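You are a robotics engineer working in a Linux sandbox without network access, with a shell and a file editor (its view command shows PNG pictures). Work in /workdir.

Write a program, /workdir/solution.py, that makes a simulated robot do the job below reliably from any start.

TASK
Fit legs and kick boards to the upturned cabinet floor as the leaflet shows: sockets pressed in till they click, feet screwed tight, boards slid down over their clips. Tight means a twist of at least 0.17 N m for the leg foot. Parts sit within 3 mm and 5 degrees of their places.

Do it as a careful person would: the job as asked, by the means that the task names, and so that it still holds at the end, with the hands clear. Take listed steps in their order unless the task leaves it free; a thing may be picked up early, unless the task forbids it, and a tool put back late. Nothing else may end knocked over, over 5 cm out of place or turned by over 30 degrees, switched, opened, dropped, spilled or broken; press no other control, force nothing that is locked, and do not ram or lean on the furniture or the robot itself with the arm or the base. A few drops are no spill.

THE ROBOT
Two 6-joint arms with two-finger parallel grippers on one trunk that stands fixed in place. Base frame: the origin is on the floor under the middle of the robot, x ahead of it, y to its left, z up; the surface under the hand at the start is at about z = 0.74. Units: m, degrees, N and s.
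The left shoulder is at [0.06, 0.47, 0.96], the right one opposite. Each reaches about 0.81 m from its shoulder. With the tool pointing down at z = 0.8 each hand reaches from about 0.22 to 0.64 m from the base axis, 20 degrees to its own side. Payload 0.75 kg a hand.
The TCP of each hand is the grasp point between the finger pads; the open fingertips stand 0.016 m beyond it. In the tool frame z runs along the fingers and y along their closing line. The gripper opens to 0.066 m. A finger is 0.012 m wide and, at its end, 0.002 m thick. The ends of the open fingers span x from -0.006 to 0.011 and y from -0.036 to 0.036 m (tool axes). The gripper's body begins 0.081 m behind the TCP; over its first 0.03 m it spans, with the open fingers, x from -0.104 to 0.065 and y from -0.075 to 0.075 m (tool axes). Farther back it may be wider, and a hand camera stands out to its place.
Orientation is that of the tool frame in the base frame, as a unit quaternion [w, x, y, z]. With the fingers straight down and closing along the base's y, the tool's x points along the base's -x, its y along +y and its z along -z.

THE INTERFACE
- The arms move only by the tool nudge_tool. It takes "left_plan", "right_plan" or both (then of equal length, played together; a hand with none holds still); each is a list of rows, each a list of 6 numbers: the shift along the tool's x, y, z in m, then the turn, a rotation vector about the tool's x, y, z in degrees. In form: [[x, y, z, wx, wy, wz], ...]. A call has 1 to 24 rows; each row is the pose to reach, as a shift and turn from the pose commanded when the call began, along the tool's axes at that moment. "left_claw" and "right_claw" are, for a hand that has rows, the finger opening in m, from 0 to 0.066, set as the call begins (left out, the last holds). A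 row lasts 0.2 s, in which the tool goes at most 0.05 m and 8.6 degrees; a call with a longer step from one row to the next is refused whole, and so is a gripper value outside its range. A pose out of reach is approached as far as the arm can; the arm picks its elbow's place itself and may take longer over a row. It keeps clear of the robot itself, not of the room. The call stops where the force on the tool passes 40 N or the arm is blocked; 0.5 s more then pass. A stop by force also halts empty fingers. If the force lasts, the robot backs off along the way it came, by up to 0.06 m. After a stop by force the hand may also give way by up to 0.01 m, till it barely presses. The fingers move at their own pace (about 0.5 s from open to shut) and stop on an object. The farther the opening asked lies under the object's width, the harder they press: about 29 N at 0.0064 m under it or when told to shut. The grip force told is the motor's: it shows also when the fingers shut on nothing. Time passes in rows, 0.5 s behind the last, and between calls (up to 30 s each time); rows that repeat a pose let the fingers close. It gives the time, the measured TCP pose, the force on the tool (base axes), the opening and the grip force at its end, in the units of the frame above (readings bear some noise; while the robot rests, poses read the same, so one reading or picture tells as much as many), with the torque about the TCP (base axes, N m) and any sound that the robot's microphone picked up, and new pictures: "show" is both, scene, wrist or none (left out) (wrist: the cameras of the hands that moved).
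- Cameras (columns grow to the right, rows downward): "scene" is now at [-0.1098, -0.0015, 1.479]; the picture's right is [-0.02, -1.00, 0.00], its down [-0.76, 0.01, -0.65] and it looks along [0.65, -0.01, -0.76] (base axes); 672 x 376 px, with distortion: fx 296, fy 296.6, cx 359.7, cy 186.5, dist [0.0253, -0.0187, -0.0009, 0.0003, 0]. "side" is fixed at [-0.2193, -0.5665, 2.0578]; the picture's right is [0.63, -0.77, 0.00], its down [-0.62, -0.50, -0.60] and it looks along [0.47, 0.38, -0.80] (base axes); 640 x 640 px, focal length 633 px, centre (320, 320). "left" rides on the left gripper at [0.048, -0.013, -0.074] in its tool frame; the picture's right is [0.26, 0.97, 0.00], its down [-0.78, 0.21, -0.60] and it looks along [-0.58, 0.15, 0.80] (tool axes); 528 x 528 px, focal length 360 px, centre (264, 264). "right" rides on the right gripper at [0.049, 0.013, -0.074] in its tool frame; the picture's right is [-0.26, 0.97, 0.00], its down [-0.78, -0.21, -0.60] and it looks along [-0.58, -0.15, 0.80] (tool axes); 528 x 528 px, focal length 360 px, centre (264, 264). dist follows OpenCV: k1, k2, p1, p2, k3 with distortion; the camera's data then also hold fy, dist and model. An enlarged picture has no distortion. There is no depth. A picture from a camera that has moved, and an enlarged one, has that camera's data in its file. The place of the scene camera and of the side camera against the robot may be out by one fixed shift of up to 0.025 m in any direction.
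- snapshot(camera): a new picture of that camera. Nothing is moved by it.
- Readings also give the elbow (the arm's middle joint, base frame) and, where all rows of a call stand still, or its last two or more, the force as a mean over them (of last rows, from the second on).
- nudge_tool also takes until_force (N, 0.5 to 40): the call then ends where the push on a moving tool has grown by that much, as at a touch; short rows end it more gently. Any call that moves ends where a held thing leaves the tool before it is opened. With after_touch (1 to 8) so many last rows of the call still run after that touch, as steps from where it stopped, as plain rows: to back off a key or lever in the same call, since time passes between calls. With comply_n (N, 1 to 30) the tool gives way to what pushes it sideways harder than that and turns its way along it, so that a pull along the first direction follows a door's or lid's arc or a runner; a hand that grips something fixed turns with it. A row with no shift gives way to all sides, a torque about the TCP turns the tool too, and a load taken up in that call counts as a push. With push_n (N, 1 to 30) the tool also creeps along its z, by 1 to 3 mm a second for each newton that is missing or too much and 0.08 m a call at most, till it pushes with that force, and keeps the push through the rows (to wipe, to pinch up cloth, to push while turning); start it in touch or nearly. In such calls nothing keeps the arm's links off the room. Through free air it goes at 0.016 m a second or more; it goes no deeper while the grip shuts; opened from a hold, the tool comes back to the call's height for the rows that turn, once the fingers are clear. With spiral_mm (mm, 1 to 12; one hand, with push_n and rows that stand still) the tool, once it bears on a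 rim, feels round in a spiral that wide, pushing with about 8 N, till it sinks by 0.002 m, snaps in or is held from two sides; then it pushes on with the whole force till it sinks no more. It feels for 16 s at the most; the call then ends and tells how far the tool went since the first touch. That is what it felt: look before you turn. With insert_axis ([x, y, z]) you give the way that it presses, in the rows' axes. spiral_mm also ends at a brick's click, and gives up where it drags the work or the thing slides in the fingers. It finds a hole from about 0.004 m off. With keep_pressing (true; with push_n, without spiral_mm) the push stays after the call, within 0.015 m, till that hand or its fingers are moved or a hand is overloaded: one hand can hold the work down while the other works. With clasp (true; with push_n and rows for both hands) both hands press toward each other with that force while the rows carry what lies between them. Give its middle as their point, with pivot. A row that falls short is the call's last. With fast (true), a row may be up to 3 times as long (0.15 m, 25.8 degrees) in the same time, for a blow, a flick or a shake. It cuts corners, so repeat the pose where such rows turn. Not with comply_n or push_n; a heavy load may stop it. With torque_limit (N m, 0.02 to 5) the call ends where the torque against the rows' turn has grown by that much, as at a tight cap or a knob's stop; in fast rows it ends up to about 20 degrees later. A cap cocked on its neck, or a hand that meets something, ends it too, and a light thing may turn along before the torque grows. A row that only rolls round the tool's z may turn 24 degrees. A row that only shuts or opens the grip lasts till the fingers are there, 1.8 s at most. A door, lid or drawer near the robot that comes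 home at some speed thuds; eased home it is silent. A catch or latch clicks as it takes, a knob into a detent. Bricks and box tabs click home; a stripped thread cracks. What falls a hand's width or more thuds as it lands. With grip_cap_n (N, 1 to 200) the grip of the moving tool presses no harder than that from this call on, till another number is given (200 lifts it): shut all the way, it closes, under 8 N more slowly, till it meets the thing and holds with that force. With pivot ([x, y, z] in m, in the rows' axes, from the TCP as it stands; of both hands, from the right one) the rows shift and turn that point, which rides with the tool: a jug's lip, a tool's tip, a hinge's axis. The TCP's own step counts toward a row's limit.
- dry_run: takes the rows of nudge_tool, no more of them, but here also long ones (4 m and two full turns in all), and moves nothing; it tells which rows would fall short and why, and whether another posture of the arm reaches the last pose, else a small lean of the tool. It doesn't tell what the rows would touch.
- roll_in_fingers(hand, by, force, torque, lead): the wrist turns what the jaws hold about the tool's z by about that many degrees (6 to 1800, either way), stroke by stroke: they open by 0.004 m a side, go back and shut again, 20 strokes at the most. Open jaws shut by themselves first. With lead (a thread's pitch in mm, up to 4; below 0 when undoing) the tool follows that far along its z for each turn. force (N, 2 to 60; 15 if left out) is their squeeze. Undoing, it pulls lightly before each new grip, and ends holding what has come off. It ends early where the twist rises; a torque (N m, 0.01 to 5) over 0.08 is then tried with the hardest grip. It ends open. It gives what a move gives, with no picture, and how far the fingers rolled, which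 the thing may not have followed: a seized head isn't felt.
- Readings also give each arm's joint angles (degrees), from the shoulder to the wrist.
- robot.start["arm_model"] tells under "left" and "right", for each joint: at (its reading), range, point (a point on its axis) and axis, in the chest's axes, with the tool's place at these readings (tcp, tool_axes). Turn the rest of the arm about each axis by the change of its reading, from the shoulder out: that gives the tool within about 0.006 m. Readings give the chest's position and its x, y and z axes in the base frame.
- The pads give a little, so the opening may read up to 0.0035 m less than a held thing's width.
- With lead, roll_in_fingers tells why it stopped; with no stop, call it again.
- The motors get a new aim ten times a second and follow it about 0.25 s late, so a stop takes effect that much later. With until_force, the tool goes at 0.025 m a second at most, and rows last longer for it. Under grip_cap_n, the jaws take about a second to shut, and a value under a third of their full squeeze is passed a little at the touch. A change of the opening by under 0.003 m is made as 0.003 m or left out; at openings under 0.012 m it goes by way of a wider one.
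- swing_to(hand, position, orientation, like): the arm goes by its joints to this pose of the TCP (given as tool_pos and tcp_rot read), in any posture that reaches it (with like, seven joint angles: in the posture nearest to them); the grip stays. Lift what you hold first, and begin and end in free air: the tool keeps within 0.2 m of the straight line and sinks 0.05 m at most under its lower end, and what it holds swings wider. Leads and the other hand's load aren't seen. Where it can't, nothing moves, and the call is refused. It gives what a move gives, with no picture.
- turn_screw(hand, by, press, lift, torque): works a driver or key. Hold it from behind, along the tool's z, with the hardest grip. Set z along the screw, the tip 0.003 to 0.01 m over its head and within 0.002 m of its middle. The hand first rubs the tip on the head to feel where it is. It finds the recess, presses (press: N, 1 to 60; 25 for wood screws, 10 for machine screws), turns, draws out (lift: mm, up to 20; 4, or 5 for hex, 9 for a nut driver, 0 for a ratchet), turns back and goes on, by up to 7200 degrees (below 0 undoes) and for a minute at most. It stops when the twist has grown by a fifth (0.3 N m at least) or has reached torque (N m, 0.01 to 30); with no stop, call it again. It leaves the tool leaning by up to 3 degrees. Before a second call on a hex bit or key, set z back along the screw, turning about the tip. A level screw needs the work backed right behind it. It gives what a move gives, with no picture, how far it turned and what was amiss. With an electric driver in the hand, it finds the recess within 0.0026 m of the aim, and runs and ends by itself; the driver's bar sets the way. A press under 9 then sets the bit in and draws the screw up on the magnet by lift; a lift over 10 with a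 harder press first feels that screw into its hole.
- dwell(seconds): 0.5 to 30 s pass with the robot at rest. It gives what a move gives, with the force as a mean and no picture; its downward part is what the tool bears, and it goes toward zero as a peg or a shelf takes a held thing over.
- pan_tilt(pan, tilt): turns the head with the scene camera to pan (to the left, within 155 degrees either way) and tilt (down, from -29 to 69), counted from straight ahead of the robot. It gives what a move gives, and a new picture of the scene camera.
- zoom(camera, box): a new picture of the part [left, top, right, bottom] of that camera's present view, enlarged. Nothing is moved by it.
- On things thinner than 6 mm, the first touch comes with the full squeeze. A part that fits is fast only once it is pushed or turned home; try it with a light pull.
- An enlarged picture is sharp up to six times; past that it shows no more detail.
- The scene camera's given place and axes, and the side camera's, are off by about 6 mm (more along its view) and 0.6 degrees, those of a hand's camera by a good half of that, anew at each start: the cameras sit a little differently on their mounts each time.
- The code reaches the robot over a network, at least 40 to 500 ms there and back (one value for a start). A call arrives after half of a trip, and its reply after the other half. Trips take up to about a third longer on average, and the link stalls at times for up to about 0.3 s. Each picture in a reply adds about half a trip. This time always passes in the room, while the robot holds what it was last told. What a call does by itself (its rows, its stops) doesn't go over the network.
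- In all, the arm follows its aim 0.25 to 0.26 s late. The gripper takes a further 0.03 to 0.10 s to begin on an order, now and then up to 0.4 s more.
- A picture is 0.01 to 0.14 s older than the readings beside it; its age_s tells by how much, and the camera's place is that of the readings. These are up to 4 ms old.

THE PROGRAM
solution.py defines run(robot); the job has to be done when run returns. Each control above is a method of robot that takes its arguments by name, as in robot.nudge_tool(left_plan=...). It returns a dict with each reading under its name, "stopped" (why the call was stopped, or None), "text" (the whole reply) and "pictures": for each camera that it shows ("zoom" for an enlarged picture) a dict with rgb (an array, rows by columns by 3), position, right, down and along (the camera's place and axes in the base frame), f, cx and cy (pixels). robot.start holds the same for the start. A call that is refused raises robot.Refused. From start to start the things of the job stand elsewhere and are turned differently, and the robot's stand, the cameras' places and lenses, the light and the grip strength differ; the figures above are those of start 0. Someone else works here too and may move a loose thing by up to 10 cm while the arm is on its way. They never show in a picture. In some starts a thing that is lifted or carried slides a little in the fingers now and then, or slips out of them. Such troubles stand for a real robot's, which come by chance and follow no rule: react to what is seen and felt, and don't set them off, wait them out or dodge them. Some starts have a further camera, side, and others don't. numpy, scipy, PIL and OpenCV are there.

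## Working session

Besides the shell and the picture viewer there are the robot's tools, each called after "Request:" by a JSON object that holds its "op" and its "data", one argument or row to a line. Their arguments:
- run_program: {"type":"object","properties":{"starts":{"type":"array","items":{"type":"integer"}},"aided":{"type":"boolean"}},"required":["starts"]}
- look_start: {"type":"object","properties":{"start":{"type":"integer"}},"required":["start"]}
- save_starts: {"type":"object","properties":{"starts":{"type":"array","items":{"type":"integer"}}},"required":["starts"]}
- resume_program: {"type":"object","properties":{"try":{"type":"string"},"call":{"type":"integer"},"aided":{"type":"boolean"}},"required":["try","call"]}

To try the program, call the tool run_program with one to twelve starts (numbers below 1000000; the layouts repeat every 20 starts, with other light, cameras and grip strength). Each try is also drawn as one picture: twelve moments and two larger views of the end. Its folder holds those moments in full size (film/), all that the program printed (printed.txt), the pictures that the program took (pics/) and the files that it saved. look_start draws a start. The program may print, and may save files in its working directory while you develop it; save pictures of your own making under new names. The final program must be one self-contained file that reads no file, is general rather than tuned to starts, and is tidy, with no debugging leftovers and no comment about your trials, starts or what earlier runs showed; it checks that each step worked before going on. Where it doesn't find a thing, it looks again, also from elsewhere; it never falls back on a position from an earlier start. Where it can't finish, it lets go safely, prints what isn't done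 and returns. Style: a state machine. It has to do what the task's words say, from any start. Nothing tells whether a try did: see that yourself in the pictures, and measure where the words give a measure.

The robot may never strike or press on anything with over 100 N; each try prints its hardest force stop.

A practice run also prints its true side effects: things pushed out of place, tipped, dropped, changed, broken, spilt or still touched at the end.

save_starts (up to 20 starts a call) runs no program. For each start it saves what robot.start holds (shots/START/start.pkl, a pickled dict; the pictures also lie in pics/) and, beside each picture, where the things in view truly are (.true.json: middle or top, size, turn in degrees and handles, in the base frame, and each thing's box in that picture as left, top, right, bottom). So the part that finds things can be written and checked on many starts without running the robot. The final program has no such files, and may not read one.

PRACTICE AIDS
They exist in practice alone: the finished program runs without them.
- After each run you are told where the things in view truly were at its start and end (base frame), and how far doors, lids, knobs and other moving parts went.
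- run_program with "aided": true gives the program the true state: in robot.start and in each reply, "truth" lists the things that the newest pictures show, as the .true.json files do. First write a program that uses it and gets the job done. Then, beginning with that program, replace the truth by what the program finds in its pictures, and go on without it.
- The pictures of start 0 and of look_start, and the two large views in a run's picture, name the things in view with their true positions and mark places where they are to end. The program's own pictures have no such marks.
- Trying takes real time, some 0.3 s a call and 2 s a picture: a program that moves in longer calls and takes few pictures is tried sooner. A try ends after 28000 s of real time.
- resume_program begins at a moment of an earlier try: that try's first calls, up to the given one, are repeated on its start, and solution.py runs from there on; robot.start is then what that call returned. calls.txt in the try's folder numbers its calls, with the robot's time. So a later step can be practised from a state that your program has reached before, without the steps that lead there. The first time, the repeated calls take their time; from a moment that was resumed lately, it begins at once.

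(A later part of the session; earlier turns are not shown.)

Request:
{"op": "run_program", "data": {
  "starts": [0,2,3]
}}

```text
start 0: the program ran to its end; ended at 443 s after 203 calls; force stops 0; side effects: none; picture: runs/026_start0/film.png
truly, at the start (base frame, m): leg post middle [0.671, 0.342, 0.78], turned -5.0 degrees; leg post middle [0.285, 0.141, 0.78], turned -83.0 degrees; leg post middle [0.472, 0.499, 0.78], turned 76.0 degrees; leg post middle [0.61, 0.279, 0.78], turned -123.0 degrees; kick board clip middle [0.569, 0.416, 0.747], turned 128.0 degrees; kick board clip middle [0.427, 0.42, 0.747], turned 111.0 degrees; kick board clip middle [0.307, 0.559, 0.747], turned 176.0 degrees; kick board clip middle [0.756, 0.391, 0.747], turned -66.0 degrees; long kick board middle [0.731, -0.405, 0.785], turned 83.0 degrees; short kick board middle [0.308, -0.344, 0.785], turned 101.0 degrees; corner trim middle [0.658, -0.416, 0.785], turned -128.0 degrees; leg socket middle [0.335, 0.252, 0.76], turned -94.0 degrees; leg socket middle [0.309, 0.366, 0.76], turned -83.0 degrees; leg socket middle [0.671, 0.05, 0.76], turned -35.0 degrees; leg socket middle [0.501, 0.255, 0.76], turned -158.0 degrees; leg foot middle [0.563, -0.42, 0.759], turned -98.0 degrees
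truly, at the end (base frame, m): leg post middle [0.407, -0.029, 0.803], turned -101.0 degrees; leg post middle [0.285, 0.141, 0.78], turned -83.0 degrees; leg post middle [0.472, 0.499, 0.78], turned 76.0 degrees; leg post middle [0.61, 0.279, 0.78], turned -123.0 degrees; kick board clip middle [0.569, 0.416, 0.747], turned 128.0 degrees; kick board clip middle [0.427, 0.42, 0.747], turned 111.0 degrees; kick board clip middle [0.307, 0.559, 0.747], turned 176.0 degrees; kick board clip middle [0.756, 0.391, 0.747], turned -66.0 degrees; long kick board middle [0.731, -0.405, 0.785], turned 83.0 degrees; short kick board middle [0.308, -0.344, 0.785], turned 101.0 degrees; corner trim middle [0.658, -0.416, 0.785], turned -128.0 degrees; leg socket middle [0.335, 0.252, 0.76], turned -94.0 degrees; leg socket middle [0.309, 0.366, 0.76], turned -83.0 degrees; leg socket middle [0.671, 0.05, 0.76], turned -35.0 degrees; leg socket middle [0.407, -0.03, 0.767], turned 169.0 degrees; leg foot middle [0.407, -0.03, 0.84], turned -69.0 degrees

start 2: the program ran to its end; ended at 512 s after 260 calls; force stops 0; side effects: none; picture: runs/026_start2/film.png
truly, at the start (base frame, m): leg post middle [0.566, 0.293, 0.78], turned -144.0 degrees; leg post middle [0.677, 0.041, 0.78], turned -9.0 degrees; leg post middle [0.343, 0.234, 0.78], turned -97.0 degrees; leg post middle [0.511, 0.104, 0.78], turned 125.0 degrees; kick board clip middle [0.446, 0.272, 0.747], turned -16.0 degrees; kick board clip middle [0.317, 0.309, 0.747], turned 89.0 degrees; kick board clip middle [0.316, 0.419, 0.747], turned -22.0 degrees; kick board clip middle [0.69, 0.379, 0.747], turned 179.0 degrees; long kick board middle [0.428, -0.439, 0.793], turned -5.0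 degrees; short kick board middle [0.421, -0.515, 0.793], turned -5.0 degrees; corner trim middle [0.656, -0.375, 0.785], turned -168.0 degrees; leg socket middle [0.335, 0.142, 0.76], turned 154.0 degrees; leg socket middle [0.411, 0.377, 0.76], turned 122.0 degrees; leg socket middle [0.623, 0.199, 0.76], turned -137.0 degrees; leg socket middle [0.434, 0.175, 0.76], turned 80.0 degrees; leg foot middle [0.298, -0.374, 0.759], turned -87.0 degrees
truly, at the end (base frame, m): leg post middle [0.566, 0.293, 0.78], turned -144.0 degrees; leg post middle [0.677, 0.041, 0.78], turned -9.0 degrees; leg post middle [0.343, 0.234, 0.78], turned -97.0 degrees; leg post middle [0.544, -0.019, 0.803], turned 89.0 degrees; kick board clip middle [0.446, 0.272, 0.747], turned -16.0 degrees; kick board clip middle [0.317, 0.309, 0.747], turned 89.0 degrees; kick board clip middle [0.316, 0.419, 0.747], turned -22.0 degrees; kick board clip middle [0.69, 0.379, 0.747], turned 179.0 degrees; long kick board middle [0.428, -0.439, 0.793], turned -5.0 degrees; short kick board middle [0.421, -0.515, 0.793], turned -5.0 degrees; corner trim middle [0.656, -0.375, 0.785], turned -168.0 degrees; leg socket middle [0.544, -0.019, 0.767], turned 89.0 degrees; leg socket middle [0.411, 0.377, 0.76], turned 122.0 degrees; leg socket middle [0.623, 0.199, 0.76], turned -137.0 degrees; leg socket middle [0.434, 0.175, 0.76], turned 80.0 degrees; leg foot middle [0.298, -0.374, 0.759], turned -87.0 degrees

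start 3: the program ran to its end; ended at 485 s after 194 calls; force stops 0; side effects: leg foot is still touched; picture: runs/026_start3/film.png
truly, at the start (base frame, m): leg post middle [0.392, -0.084, 0.78], turned 85.0 degrees; leg post middle [0.472, 0.386, 0.78], turned 7.0 degrees; leg post middle [0.472, 0.098, 0.78], turned 1.0 degrees; leg post middle [0.621, 0.049, 0.78], turned -93.0 degrees; kick board clip middle [0.65, 0.304, 0.747], turned -63.0 degrees; kick board clip middle [0.511, 0.32, 0.747], turned -113.0 degrees; kick board clip middle [0.689, 0.231, 0.747], turned -107.0 degrees; kick board clip middle [0.671, 0.114, 0.747], turned 106.0 degrees; long kick board middle [0.505, -0.45, 0.793], turned 8.0 degrees; short kick board middle [0.516, -0.525, 0.793], turned 8.0 degrees; corner trim middle [0.722, -0.606, 0.785], turned -146.0 degrees; leg socket middle [0.381, -0.204, 0.76], turned -11.0 degrees; leg socket middle [0.415, 0.218, 0.76], turned 21.0 degrees; leg socket middle [0.548, 0.053, 0.76], turned -9.0 degrees; leg socket middle [0.547, 0.216, 0.76], turned 60.0 degrees; leg foot middle [0.373, -0.352, 0.759], turned 140.0 degrees
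truly, at the end (base frame, m): leg post middle [0.725, -0.063, 0.765], turned -180.0 degrees; leg post middle [0.472, 0.386, 0.78], turned 7.0 degrees; leg post middle [0.472, 0.098, 0.78], turned 1.0 degrees; leg post middle [0.621, 0.049, 0.78], turned -93.0 degrees; kick board clip middle [0.65, 0.304, 0.747], turned -63.0 degrees; kick board clip middle [0.511, 0.32, 0.747], turned -113.0 degrees; kick board clip middle [0.689, 0.231, 0.747], turned -107.0 degrees; kick board clip middle [0.671, 0.114, 0.747], turned 106.0 degrees; long kick board middle [0.505, -0.45, 0.793], turned 8.0 degrees; short kick board middle [0.516, -0.525, 0.793], turned 8.0 degrees; corner trim middle [0.722, -0.606, 0.785], turned -146.0 degrees; leg socket middle [0.643, -0.066, 0.767], turned 0.0 degrees; leg socket middle [0.415, 0.218, 0.76], turned 21.0 degrees; leg socket middle [0.548, 0.053, 0.76], turned -9.0 degrees; leg socket middle [0.547, 0.216, 0.76], turned 60.0 degrees; leg foot middle [0.37, -0.354, 0.789], turned 140.0 degrees
Setback: the post would not go in
^^^
  File "solution.py", line 1734, in enter
    entry = self.survey_seat(seat, twin)
  File "solution.py", line 1908, in call
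    r = real(*a, **k)
  File "solution.py", line 1675, in survey_seat
    guide = self.guides(seat)[0]
            ~~~~~~~~~~~~~~~~~^^^
IndexError: list index out of range
```

```bash
cd /workdir; for s in 0 2; do echo "--- $s"; cat runs/026_start$s/o.txt | grep -v free | cut -c1-170; done
```

```text
--- 0
[63]   NEW [] missing []
[63] == socket #3 left at [499. 252. 760.] tilt 15 cost 0.2 t=90 real=143/105
[65]   seen [ 0.34  0.18  0.   -0.12] 0.83 0.78
[70]   in hand [-2.04  0.6   0.31 -0.03  0.26 -0.49] gap 40.0 0.73
[72]   in hand [-0.35 -0.1   0.26  0.32 -0.84  0.17] gap 40.0 0.75
[72]   entry [-0.35 -0.47  0.21 -0.08] 0.93 tilt 15 [-54.  59.  46.  -4.  64.  44.]
[73]     to 0.0 F0: [ 0.3  0.8  1.9  0.  -0.   0.1] [-1.  1.  0.]
[74]     to -5.5 F1: [ 0.5 -1.2 -3.1 -0.3 -0.1 -0.3] [0. 0. 5.]
[75]     to -4.0 F3: [ 0.8 -1.2 -5.2 -0.5  0.1 -0.3] [-4.  6.  8.]
[76]     to 0.0 F12: [  0.8  -1.3 -10.   -0.4   0.1  -0.3] [-2.  2. 16.]
[77]    !! nudge_tool snap None
[77]     to 0.0 F18: [  0.7  -1.3 -11.3  -0.5   0.2  -0.3] [-0.  1. 18.]
[78]     to 0.0 F0: [  0.6  -1.3 -11.4  -0.5   0.2  -0.3] [-1.  1.  3.]
[84]   floor [-0.18  0.18 -0.05] 0.80
[86] == post #7 left at [669. 339. 780.] tilt 15 cost 0.1 t=161 real=217/176
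[88]   seen [ 0.27  0.31  0.   -0.19] 0.74 0.68
[94]   in hand [-1.91  0.51  0.6  -0.   -0.4  -0.32] gap 29.2 0.72
[97]   in hand [ 0.1  -0.15 -0.28 -0.04 -0.19 -0.33] gap 29.2 0.75
[97]   entry [-0.4  -0.24  0.2  -0.16] 0.74 tilt 14 [-54.  56.  41.  -4.  72.  43.]
[98]     to 0.0 F0: [-1.   0.1  0.5  0.1  0.1  0. ] [-1.  0.  1.]
[99]     to -5.5 F1: [ 0.5 -1.3 -4.8 -0.3 -0.2 -0.3] [-2.  2.  2.]
[100]     to -24.0 F0: [  0.   -0.8 -22.5  -0.2  -0.    0.1] [-0. -1.  1.]
[101]     to 0.0 F3: [  0.6  -1.2 -23.9  -0.3  -0.2  -0. ] [ 2. -2.  9.]
[102]     to 0.0 F0: [  0.5  -1.  -23.9  -0.3  -0.2  -0.4] [-4.  4.  1.]
[108]   floor [-0.11  0.23 -0.06] 0.80
[110] == foot #15 right at [ 558. -423.  759.] tilt 0 cost 0.0 t=211 real=285/242
[112]   seen [ 0.06 -0.59  0.   -1.55] 0.81 0.42 0.66
[117]   in hand [ 1.91  0.23 -1.2  -0.54  1.77  2.85] gap 47.0 0.58
[120]   in hand [-0.13 -0.15  4.91  0.04 -0.32 -4.19] gap 47.0 0.62
[120]   entry [-0.44  0.21  0.14 -0.85] 0.71 tilt 1 [52. 47. 49. -2. 81.  8.]
[121]     to 0.0 F0: [ 3.4 -1.2  1.  -0.1 -0.1  0. ] [4. 4. 7.]
[122]     to 0.0 F0: [-1.9 -0.1  1.6 -0.1  0.2  0.2] [2. 2. 2.]
[123]     to -5.5 F1: [-1.8 -0.2 -5.5  0.1  0.   0.1] [ 0. -0.  2.]
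[124]     to -10.0 F0: [-1.6 -0.4 -8.5  0.   0.1  0.1] [1. 1. 2.]
[125]     to 0.0 F3: [-1.6 -0.5 -8.8  0.   0.1  0.1] [1. 2. 8.]
[126]     to 0.0 F0: [-1.7 -0.7 -8.7  0.1 -0.   0.1] [4. 5. 7.]
[131]   floor [ 0.04  0.04 -0.01] 0.78
[133] sweep right 340 4.999999999999992 [[  52.   43.   60.   -3.   71. -163.]
 [  52.   56.   37.   -1.   91.    5.]
 [  52.   43.   60.   -1.   70.  170.]]
[138] stroke 0 total 0 [ 0.11  0.15 17.2 ] 0.66
[142]    turned cap 4 [-0.9 -1.  -3.5 -0.4  0.4  0.2] lag [ 0.1 -0.4  0.3 -0.3 -0.4  0.5] F [ 2.  1. -0.] M [ 0.09 -0.05  0.04] gap 48.2 3.6
[146]    back [-1.2  0.7 -5.4 -0.5  0.1 -0.2] lag [-0.2 -0.7  0.2  0.2 -0.1 -0.5] F [ 4.  5. -1.] M [-0.04  0.02 -0.03] gap 66.1 0.0
[147]   floor [-0.03  0.02  0.  ] 0.66 0.70
[148] stroke 1 total 335 [ 0.28  0.08 14.66] 0.69
[152]    turned cap 4 [ 0.1  0.3 -2.4 -0.   0.3  0.2] lag [ 0.1 -0.6  0.5 -0.3 -0.1  0.4] F [ 4.  4. -0.] M [0.05 0.03 0.03] gap 48.2 3.1
[156]    back [-0.1  1.5 -0.8  0.1 -0.1 -0.2] lag [-0.2 -0.4  0.3  0.2  0.1 -0.5] F [ 3.  4. -0.] M [-0.06  0.03 -0.02] gap 66.1 0.0
[157] stroke 2 total 670 [ 0.09  0.17 11.43] 0.71
[161]    turned cap 4 [-0.3  0.7  1.8  0.  -0.1  0.5] lag [-0.1 -0.3  0.4  0.  -0.2  0.4] F [2. 2. 0.] M [ 0.   -0.08  0.01] gap 48.2 3.6
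[165]    back [-1.2  0.3 -0.8 -0.2  0.   0.2] lag [-0.3 -0.4  0.2  0.2 -0.1 -0.3] F [-0.  1. -1.] M [ 0.   -0.05  0.  ] gap 66.1 0.0
[166] stroke 3 total 1005 [-0.09  0.37  8.83] 0.61
[170]    turned cap 4 [0.5 0.4 1.8 0.2 0.1 0.3] lag [ 0.  -0.4  0.6 -0.3 -0.3  0.6] F [2. 3. 1.] M [-0.04  0.09  0.04] gap 47.7 5.3
[174]    back [-0.6  1.1 -2.2 -0.1  0.1  0.2] lag [-0.3 -0.7  0.4  0.1 -0.1 -0.2] F [ 3.  5. -0.] M [-0.04  0.   -0.03] gap 65.7 0.0
[175] stroke 4 total 1340 [0.51 0.21 5.98] 0.64
[179]    turned cap 4 [-0.1  0.2 -0.6 -0.1  0.3  0.4] lag [-0.1 -0.8  0.8 -0.2 -0.6  0.6] F [4. 5. 0.] M [-0.02  0.02  0.14] gap 48.4 3.1
[183]    back [-0.4  0.5 -0.5 -0.1 -0.  -0.2] lag [-0.3 -0.5  0.4  0.2 -0.2 -0.6] F [ 4.  5. -1.] M [-0.03 -0.04 -0.02] gap 66.1 0.0
[184]   floor [0.08 0.02 0.  ] 0.69 0.71 0.61 0.64 0.68
[185] stroke 5 total 1675 [0.74 0.16 5.54] 0.67
[186]    turned cap 6 [-1.8 -0.3  2.1  0.1  0.1  0.5] lag [-0.2  0.5 -0.7 -0.1  0.2  0.5] F [-4. -4. -2.] M [0.   0.02 0.14] gap 48.4 4.9
[187]    back [ 1.1 -0.5 -0.5 -0.1 -0.   0.1] lag [-0.1 -0.6  0.5  0.2 -0.2 -0.2] F [ 2.  3. -1.] M [ 0.01 -0.06 -0.02] gap 66.1 0.1
[188] stroke 6 total 2010 [0.59 0.05 5.04] 0.65
[189]    turned cap 9 [-1.1  0.2  4.1  0.2  0.1  0.9] lag [-0.1  0.5 -0.3 -0.2 -0.1  1. ] F [-2. -4. -1.] M [0.02 0.02 0.34] gap 48.1 9.0
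[190]    back [ 0.4 -0.8 -1.1  0.   0.1 -0.1] lag [-0.1 -0.5  0.2  0.1  0.  -0.3] F [ 2.  3. -0.] M [-0.05 -0.05 -0.04] gap 66.1 0.0
[191] stroke 7 total 2345 [ 0.33 -0.14  5.03] 0.67
[192]    turned cap 13 [-1.5  0.5  2.1 -0.1  0.2  1.1] lag [-0.2  0.1 -0.1 -0.1 -0.2  1.1] F [-2. -3. -1.] M [-0.08  0.05  0.38] gap 48.1 11.9
[193]    back [-0.3 -0.5 -1.5  0.1  0.2 -0.1] lag [-0.1 -0.5  0.  -0.1  0.1 -0.2] F [ 3.  4. -1.] M [-0.02 -0.01 -0.02] gap 66.1 0.1
[194] stroke 8 total 2680 [-0.25  0.19  5.11] 0.68
[195]    turned cap 20 [-7.2  3.3  1.5  0.1  0.5  1.8] lag [-0.7  0.3 -0.7 -0.5  0.   1.4] F [-4. -4. -3.] M [0.04 0.06 0.54] gap 47.3 15.7
[196]    back [ 0.4 -0.3  0.  -0.   0.   0. ] lag [-0.1 -0.6  0.3  0.1 -0.1 -0.2] F [ 3.  4. -1.] M [-0.06 -0.01 -0.05] gap 66.1 0.1
[197]   floor [  7.05  -8.81 -10.96] 0.67 0.65 0.67 0.68 0.69
[203]   floor [ 0.02 -0.03  0.02] 0.82
[203] END t=443 real=617/572
--- 2
[64]   NEW [] missing []
[64] == socket #0 right at [335. 142. 760.] tilt 35 cost 0.6 t=88 real=133/103
[67]   seen [ 0.04 -0.07  0.   -0.02] 0.86 0.80
[73]   in hand [-0.56  0.12  1.42 -0.04 -0.02  0.06] gap 39.8 0.73
[75]   in hand [ 0.02  0.01  0.13 -0.16  0.28 -0.03] gap 39.8 0.72
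[75]   entry [-0.04 -0.31 -0.05  0.06] 0.72 tilt 35 [ 52.  64.  42. -34.  55.  62.]
[76]     to 0.0 F0: [ 0.4  0.2  2.5  0.   0.1 -0.1] [-2. -4.  2.]
[77]     to -5.5 F1: [ 1.3  0.7 -2.5  0.2 -0.4  0. ] [-1. -2.  3.]
[78]     to -4.0 F3: [ 1.4  0.7 -5.   0.2 -0.7  0. ] [-5. -5.  6.]
[79]     to 0.0 F12: [ 1.4  0.8 -8.   0.3 -0.7 -0.1] [-4. -3. 17.]
[80]    !! nudge_tool snap None
[80]     to 0.0 F18: [  1.6   0.6 -11.9   0.4  -0.7  -0. ] [ 1.  2. 20.]
[81]     to 0.0 F0: [  1.6   0.7 -11.9   0.3  -0.7  -0.1] [ -8. -10.   6.]
[87]   floor [0.41 0.28 0.01] 0.80
[89] == post #4 right at [510. 104. 780.] tilt 50 cost 2.4 t=156 real=208/176
[92]   seen [-0.46 -0.04  0.    0.93] 0.87 0.81
[97]   in hand [-0.91  0.25  1.73  0.52 -1.84  0.1 ] gap 29.3 0.90
[100]   in hand [ 0.14 -0.07  0.03  0.15  0.72  0.51] gap 29.3 0.91
[100]   entry [ 0.31 -0.   -0.17 -0.24] 0.80 tilt 49 [ 55.  54.  55. -54.  49.  79.]
[101]     to 0.0 F0: [-1.7  2.2  2.  -0.   0.   0.5] [-0.  1.  1.]
[102]     to 0.0 F0: [-2.6 -0.9  0.5 -0.3  0.2 -0.1] [-1. -2.  0.]
[103]     to -5.5 F1: [ 0.2 -0.3 -6.3  0.  -0.  -0.2] [ 0. -0.  2.]
[104]     to -24.0 F0: [  0.5  -0.3 -20.7  -0.1   0.   -0.1] [-6. -4.  3.]
[105]     to -24.0 F0: [  0.4  -0.3 -21.   -0.1   0.   -0.1] [-3. -3.  2.]
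[106]     to -24.0 F4: [  0.7  -0.2 -24.1   0.1  -0.1  -0.4] [-2.  0.  6.]
[107]     to 0.0 F3: [  0.8  -0.2 -24.1   0.1  -0.1  -0.4] [-5. -5.  5.]
[108]     to 0.0 F0: [  0.6  -0.1 -24.    0.    0.1  -0.7] [-5. -7.  2.]
[114]   floor [ 0.01 -0.03 -0.01] 0.80
[116] == foot #12 right at [ 648. -607.  759.] tilt 25 cost 0.3 t=214 real=287/254
[118]   seen [ 0.03 -0.92  0.   -1.74] 0.68 0.35 0.60
[123]   in hand [-0.61  0.1   0.49 -0.09  0.01 -0.25] gap 46.8 0.58
[126]   in hand [ 2.25 -0.09  3.31  0.09  0.6  -0.63] gap 46.8 0.53
[126]   entry [-0.17  0.02 -0.33 -0.18] 0.76 tilt 26 [44. 54. 40. -1. 60. -4.]
[127]     to 0.0 F0: [ 2.3 -1.3  1.6 -0.   0.1 -0.2] [2. 1. 0.]
[128]     to 0.0 F0: [-1.2 -2.2 -9.4 -0.4  0.5 -0.1] [6. 5. 0.]
[129]     to -5.5 F1: [-1.4 -1.8 -7.9 -0.5  0.3  0. ] [3. 2. 0.]
[130]     to 0.0 F3: [-1.6 -2.2 -9.6 -0.7  0.3 -0. ] [ 1. -0.  3.]
[131]     to 0.0 F0: [-1.5 -2.3 -9.7 -0.7  0.3 -0. ] [ 0. -0.  1.]
[136]   floor [ 0.02 -0.21 -0.04] 0.80
[138] sweep right 110 45.00000000000001 [[ 33.  61.  38.  42.  64. -79.]
 [ 45.  43.  71. -10.  20.   8.]
 [ 55.  62.  35. -45.  67.  73.]]
[142] stroke 0 total 0 [-0.18 -2.14 16.39] 0.56
[144]    turned cap 4 [-0.3 -0.8 -1.7  0.1  0.2 -0. ] lag [ 0.3  1.3 -1.1  0.2  0.6  0. ] F [-4. -8. -0.] M [0.04 0.05 0.08] gap 48.0 3.1
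[146]    back [-2.4  3.6  8.   0.5 -0.  -0.1] lag [-0.3  0.8 -0.3 -0.3  0.1 -0.4] F [-7. -4.  1.] M [ 0.05  0.01 -0.03] gap 65.9 0.1
[147]   floor [-0.    0.08  0.  ] 0.56 0.84
[148] stroke 1 total 105 [ 0.06 -1.88 15.64] 0.60
[150]    turned cap 4 [ 2.2 -1.1  2.2  0.  -0.1 -0.1] lag [ 0.3  1.2  0.2  0.1 -0.   0.6] F [-4. -7.  3.] M [ 0.01 -0.05  0.11] gap 48.0 4.3
[152]    back [-1.1  1.6  5.8  0.3 -0.1 -0.2] lag [-0.3  1.  -0.6 -0.2  0.2 -0.4] F [-6. -4.  1.] M [ 0.08  0.03 -0.03] gap 65.9 0.1
[153] stroke 2 total 210 [-0.32 -1.97 15.01] 0.55
[155]    turned cap 4 [ 3.  -0.8  2.  -0.5 -0.2 -0. ] lag [ 0.2  0.6  1.1  0.1 -0.6  1.1] F [-4. -7.  1.] M [ 0.04 -0.02  0.11] gap 48.0 3.5
[157]    back [-0.8  1.1  4.4  0.1  0.   0. ] lag [-0.2  0.8 -0.  -0.1 -0.2 -0.6] F [-7. -5.  0.] M [-0.01  0.01 -0.09] gap 65.9 0.0
[158] stroke 3 total 315 [-0.33 -1.63 13.82] 0.58
[160]    turned cap 4 [ 2.  -0.3 -0.7 -0.3 -0.   0.3] lag [ 0.2  1.   0.1 -0.   0.1  0.7] F [-5. -6.  2.] M [ 0.07 -0.03  0.11] gap 48.4 4.2
[162]    back [-0.8  1.7  2.9  0.3 -0.2 -0.1] lag [-0.3  1.  -0.7 -0.3  0.4 -0.3] F [-7. -4.  1.] M [ 0.04  0.04 -0.07] gap 65.9 0.1
[163] stroke 4 total 420 [-0.23 -2.1  13.32] 0.58
[165]    turned cap 4 [ 1.4 -1.4 -0.  -0.3 -0.   0.2] lag [ 0.2  1.7 -1.   0.1  0.5  0.4] F [-5. -6.  2.] M [ 0.07 -0.08  0.12] gap 48.0 3.3
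[167]    back [-0.5  0.5  2.4  0.  -0.1 -0. ] lag [-0.3  1.  -0.5 -0.1  0.2 -0.5] F [-7. -5.  1.] M [ 0.06  0.05 -0.06] gap 65.9 0.0
[168]   floor [ 0.  0. -0.] 0.60 0.55 0.58 0.58 0.84
[169] stroke 5 total 525 [-0.08 -1.76 12.17] 0.58
[171]    turned cap 4 [ 3.3 -0.9  2.5 -0.2 -0.6  0.2] lag [ 0.2  1.7 -0.5  0.5  0.5  0.2] F [-4. -6.  4.] M [ 0.   -0.03  0.05] gap 48.4 4.2
[173]    back [ 0.   0.7  1.3 -0.1 -0.2  0.1] lag [-0.3  0.7  0.   0.1 -0.  -0.6] F [-7. -4.  0.] M [ 0.01  0.02 -0.07] gap 65.9 0.0
[174] stroke 6 total 630 [-0.14 -1.78 11.55] 0.58
[176]    turned cap 4 [ 1.5 -0.9 -2.8 -0.6  0.   0.3] lag [ 0.1  1.3 -0.4  0.2  0.3  0.5] F [-2. -6.  2.] M [ 0.06 -0.08  0.14] gap 48.0 3.1
[178]    back [-0.3 -1.   0.1  0.   0.  -0.2] lag [-0.2  1.2 -1.2 -0.3  0.5 -0.1] F [-7. -4. -0.] M [-0.01  0.02 -0.04] gap 65.9 0.0
[179] stroke 7 total 735 [-0.19 -1.7  10.98] 0.56
[181]    turned cap 4 [ 1.9 -0.5  0.2 -0.4 -0.2  0.5] lag [ 0.1  1.8 -1.   0.2  0.7  0.6] F [-5. -6.  3.] M [ 0.   -0.04  0.07] gap 48.4 4.7
[183]    back [-0.5  0.8 -0.3  0.2 -0.1 -0.1] lag [-0.3  1.2 -1.1 -0.4  0.7 -0.1] F [-6. -5.  1.] M [ 0.01  0.06 -0.04] gap 65.9 0.0
[184] stroke 8 total 840 [-4.71 -9.46 10.68] 0.41
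[186]    turned cap 4 [ 2.6 -1.2 -1.8 -0.4 -0.  -0.2] lag [ 0.1  1.   0.3 -0.1 -0.1  0.7] F [-5. -7.  1.] M [ 0.01 -0.05  0.12] gap 48.0 2.2
[188]    back [-0.3 -0.5  0.8 -0.1 -0.  -0.2] lag [-0.3  1.4 -1.4 -0.1  0.7 -0.3] F [-8. -4.  1.] M [ 0.05  0.05 -0.03] gap 65.9 0.0
[189]   floor [ 0. -0. -0.] 0.58 0.58 0.56 0.41 0.84
[190] stroke 9 total 945 [ -4.5  -13.29  10.53] 0.39
[192]    turned cap 4 [ 2.4 -0.5  0.7 -0.4 -0.3 -0.1] lag [ 0.   1.3  0.2  0.1 -0.1  0.7] F [-4. -6.  3.] M [0.01 0.   0.11] gap 48.4 4.1
[194]    back [0.3 0.2 0.4 0.2 0.2 0.2] lag [-0.2  0.6  0.1 -0.4 -0.2 -0.4] F [-5. -3.  1.] M [ 0.04  0.03 -0.06] gap 65.9 0.0
[195] stroke 10 total 1050 [ -4.68 -11.38   9.45] 0.40
[197]    turned cap 4 [ 0.8 -1.  -4.  -0.4 -0.   0.2] lag [ 0.1  1.7 -1.5  0.2  0.8  0. ] F [-4. -7.  0.] M [ 0.02 -0.05  0.1 ] gap 48.0 2.6
[199]    back [ 0.2 -0.5 -0.  -0.  -0.1 -0. ] lag [-0.2  1.2 -1.  -0.2  0.5 -0.1] F [-7. -4.  1.] M [ 0.03  0.01 -0.08] gap 65.9 0.3
[200] stroke 11 total 1155 [ -3.72 -12.86   9.17] 0.38
[202]    turned cap 4 [ 3.  -0.2 -0.3 -0.4 -0.3 -0. ] lag [ 0.1  0.9  0.7  0.  -0.2  0.9] F [-4. -6.  3.] M [ 0.05 -0.08  0.07] gap 48.4 5.1
[204]    back [-0.5 -0.4  0.2 -0.1 -0.1  0.2] lag [-0.3  1.2 -1.  -0.1  0.3 -0.1] F [-6. -4.  1.] M [ 0.05  0.03 -0.04] gap 65.9 0.0
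[205] stroke 12 total 1260 [ -4.67 -10.78   8.37] 0.40
[207]    turned cap 4 [ 2.7 -0.6 -2.9 -0.4 -0.1 -0.1] lag [ 0.1  0.8  0.5  0.  -0.1  0.7] F [-5. -7.  3.] M [ 0.05 -0.05  0.12] gap 48.0 2.5
[209]    back [-0.6  0.5  1.2 -0.1  0.  -0.1] lag [-0.4  1.3 -1.  -0.   0.4 -0.5] F [-7. -4.  2.] M [ 0.06  0.05 -0.05] gap 65.9 0.1
[210]   floor [ 0.01 -0.01 -0.  ] 0.39 0.40 0.38 0.40 0.84
[211] stroke 13 total 1365 [ -4.32 -12.83   7.86] 0.33
[213]    turned cap 4 [ 3.2 -0.6 -0.2 -0.3 -0.3  0.2] lag [ 0.1  1.5 -0.3  0.2  0.4  0.6] F [-5. -6.  4.] M [ 0.   -0.06  0.15] gap 48.4 3.7
[215]    back [-0.1  0.1  0.4  0.1  0.1 -0. ] lag [-0.3  1.2 -0.9 -0.3  0.3 -0.2] F [-7. -5.  0.] M [ 0.03  0.01 -0.03] gap 65.9 0.1
[216] stroke 14 total 1470 [ -4.68 -11.97   6.84] 0.34
[218]    turned cap 4 [ 4.  -4.1 -6.7 -1.   0.3 -0.1] lag [ 0.4  0.8 -0.1 -0.1 -0.   1. ] F [-4. -7. -0.] M [ 0.   -0.01  0.15] gap 46.0 1.2
[220]    back [ 1.  -0.1 -0.5 -0.  -0.2 -0.2] lag [-0.3  1.1 -0.8 -0.1  0.5 -0.3] F [-7. -4.  1.] M [-0.04  0.02 -0.05] gap 65.9 0.0
[221] stroke 15 total 1575 [ -3.88 -10.71   6.49] 0.33
[223]    turned cap 4 [ 3.8 -4.6 -7.1 -0.9  0.3 -0.1] lag [ 0.4  1.2 -0.9  0.   0.5  0.7] F [-4. -8. -0.] M [-0.02 -0.05  0.11] gap 45.2 1.9
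[225]    back [-0.2 -0.3 -0.2  0.1  0.3  0.2] lag [-0.2  0.8 -0.4 -0.3 -0.1 -0.3] F [-7. -4. -1.] M [ 0.03 -0.01 -0.05] gap 65.9 0.0
[226] stroke 16 total 1680 [ -4.03 -11.26   6.52] 0.36
[227]    turned cap 6 [-0.2  0.6 -6.4 -0.6 -0.   0.3] lag [-0.1 -0.6  0.2  0.2  0.  -0. ] F [ 6.  5. -1.] M [0.01 0.03 0.13] gap 46.4 3.8
[228]    back [ 1.7 -1.9  0.4 -0.2 -0.2 -0. ] lag [-0.1  1.  -0.4  0.1 -0.  -0.4] F [-7. -4.  1.] M [ 0.07  0.02 -0.02] gap 65.9 0.1
[229]   floor [ 0.  0. -0.] 0.33 0.34 0.33 0.36 0.84
[230] stroke 17 total 1785 [-3.95 -9.88  6.03] 0.34
[231]    turned cap 6 [ 1.1  1.3 -3.7 -0.3 -0.1  0.6] lag [ 0.1 -0.7  0.9 -0.1 -0.5  0.4] F [6. 4. 0.] M [0.   0.06 0.2 ] gap 48.0 3.5
[232]    back [ 1.8 -1.5 -0.2 -0.2 -0.  -0.2] lag [-0.   0.9 -0.2  0.1 -0.  -0.6] F [-6. -4.  0.] M [ 0.06  0.01 -0.03] gap 65.9 0.0
[233] stroke 18 total 1890 [-3.65 -8.33  5.6 ] 0.33
[234]    turned cap 6 [ 0.5  0.3 -3.8 -0.1 -0.3  0.5] lag [ 0.1 -0.4  0.2 -0.8  0.1  1.1] F [3. 3. 1.] M [0.02 0.03 0.23] gap 47.6 6.0
[235]    back [ 0.6 -1.5 -1.7 -0.1 -0.   0.2] lag [ 0.   0.8 -0.4 -0.  -0.  -0.1] F [-7. -4.  1.] M [ 0.02  0.03 -0.01] gap 65.5 0.1
[236] stroke 19 total 1995 [ 0.87 -6.76  5.09] 0.44
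[237]    turned cap 6 [ 0.9  0.5 -1.9 -0.3 -0.4  0.3] lag [ 0.1 -0.3  0.4  0.2 -0.1  0.1] F [2. 2. 1.] M [ 0.03 -0.05  0.03] gap 47.6 4.8
[238]    back [ 0.4 -1.   0.8 -0.1 -0.1 -0. ] lag [-0.   1.2 -0.8  0.   0.2 -0.2] F [-7. -3.  1.] M [ 0.03 -0.03 -0.04] gap 65.5 0.0
[239] stroke 20 total 2100 [ 0.57 -5.1   5.13] 0.43
[240]    turned cap 9 [ 1.9  2.9 -0.6  0.1 -0.4  0.6] lag [ 0.2 -0.6  1.1 -0.4 -0.5  0.8] F [ 5.  4. -0.] M [-0.01  0.08  0.22] gap 47.6 6.4
[241]    back [-0.8  0.4 -1.1 -0.1  0.2 -0.1] lag [-0.2  1.  -0.7  0.   0.1 -0.4] F [-6. -4.  0.] M [-0.01 -0.07 -0.08] gap 65.5 0.1
[242]   floor [-0.   -0.01 -0.  ] 0.34 0.33 0.44 0.43 0.83
[243] stroke 21 total 2205 [-0.2  -1.66  4.4 ] 0.56
[244]    turned cap 9 [ 0.7  2.  -2.9 -0.1 -0.6  0.4] lag [ 0.  -0.5  0.3 -0.4  0.3  0.8] F [7. 6. 0.] M [ 0.01 -0.03  0.19] gap 46.0 9.1
[245]    back [ 0.9 -0.6 -0.5 -0.1 -0.1  0.1] lag [-0.   0.7 -0.1  0.2 -0.2 -0.4] F [-8. -4.  1.] M [ 0.05  0.   -0.06] gap 65.9 0.0
[246] stroke 22 total 2310 [-0.06 -1.52  4.44] 0.55
[247]    turned cap 13 [ 0.2  2.8 -0.8 -0.2 -1.   0.7] lag [-0.1 -0.3  0.4 -0.1  0.2  1. ] F [8. 6. 0.] M [-0.03 -0.1   0.37] gap 46.8 12.3
[248]    back [-0.9 -1.  -0.8 -0.1  0.2 -0.1] lag [-0.1  1.2 -1.1  0.   0.2 -0.3] F [-7. -4.  0.] M [ 0.04  0.01 -0.07] gap 65.9 0.0
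[249] stroke 23 total 2415 [-0.09 -1.68  5.16] 0.56
[250]    turned cap 13 [ 1.2  4.   1.9  0.1 -1.1  0.6] lag [-0.1 -0.2  0.5 -0.1  0.3  0.7] F [7. 6. 0.] M [-0.02 -0.09  0.45] gap 46.8 11.8
[251]    back [ 0.6 -0.5 -0.1  0.   0.1  0.1] lag [ 0.   0.8 -0.2  0.  -0.2 -0.4] F [-6. -4.  1.] M [ 0.02 -0.02 -0.07] gap 65.9 0.0
[252] stroke 24 total 2520 [ 0.43 -6.73  5.21] 0.44
[253]    turned cap 20 [ 1.4  2.2 -1.6 -0.3 -1.   0.8] lag [ 0.1 -0.5  0.7  0.1 -0.1  0.9] F [8. 5. 0.] M [ 0.02 -0.05  0.56] gap 46.4 16.5
[254]    back [ 0.4 -0.6  0.6 -0.  -0.1 -0.2] lag [-0.   1.2 -0.9  0.1  0.2 -0.4] F [-8. -5.  2.] M [-0.01 -0.03 -0.04] gap 65.9 0.0
[255]   floor [-2.74 -3.06 -0.98] 0.56 0.55 0.56 0.44 0.84
[260]   floor [ 0.04  0.01 -0.  ] 0.81
[260] END t=512 real=747/710
```

```bash
cd /workdir; wc -l src/*; ls
```

```text
  103 src/p1_base.py
  165 src/p2_shapes.py
  232 src/p3_vision.py
  205 src/p4_arm.py
  121 src/p5_calib.py
  321 src/p6_things.py
  308 src/p7_plan.py
  287 src/p8_skills.py
   96 src/p9_job.py
 1838 total
build.py
cal0.py
cal1.py
cal2.py
cal3.py
cal4.py
cal5.py
carve.py
col.py
det.py
dev_rec.py
dims.py
dv.py
exp1.py
exp10.py
exp11.py
exp12.py
exp13.py
exp14.py
exp15.py
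exp16.py
exp17.py
exp2.py
exp3.py
exp4.py
exp5.py
exp6.py
exp7.py
exp8.py
exp9.py
explib.py
fixdims.py
lg.py
lib.py
par.sh
pics
plan.py
reach.py
runs
shots
show.py
solution.py
src
srv0.py
srv1.py
srv2.py
start0
stiff.py
tmp
tools.py
tq.py
xlib.py
zb.py
zd.py
```

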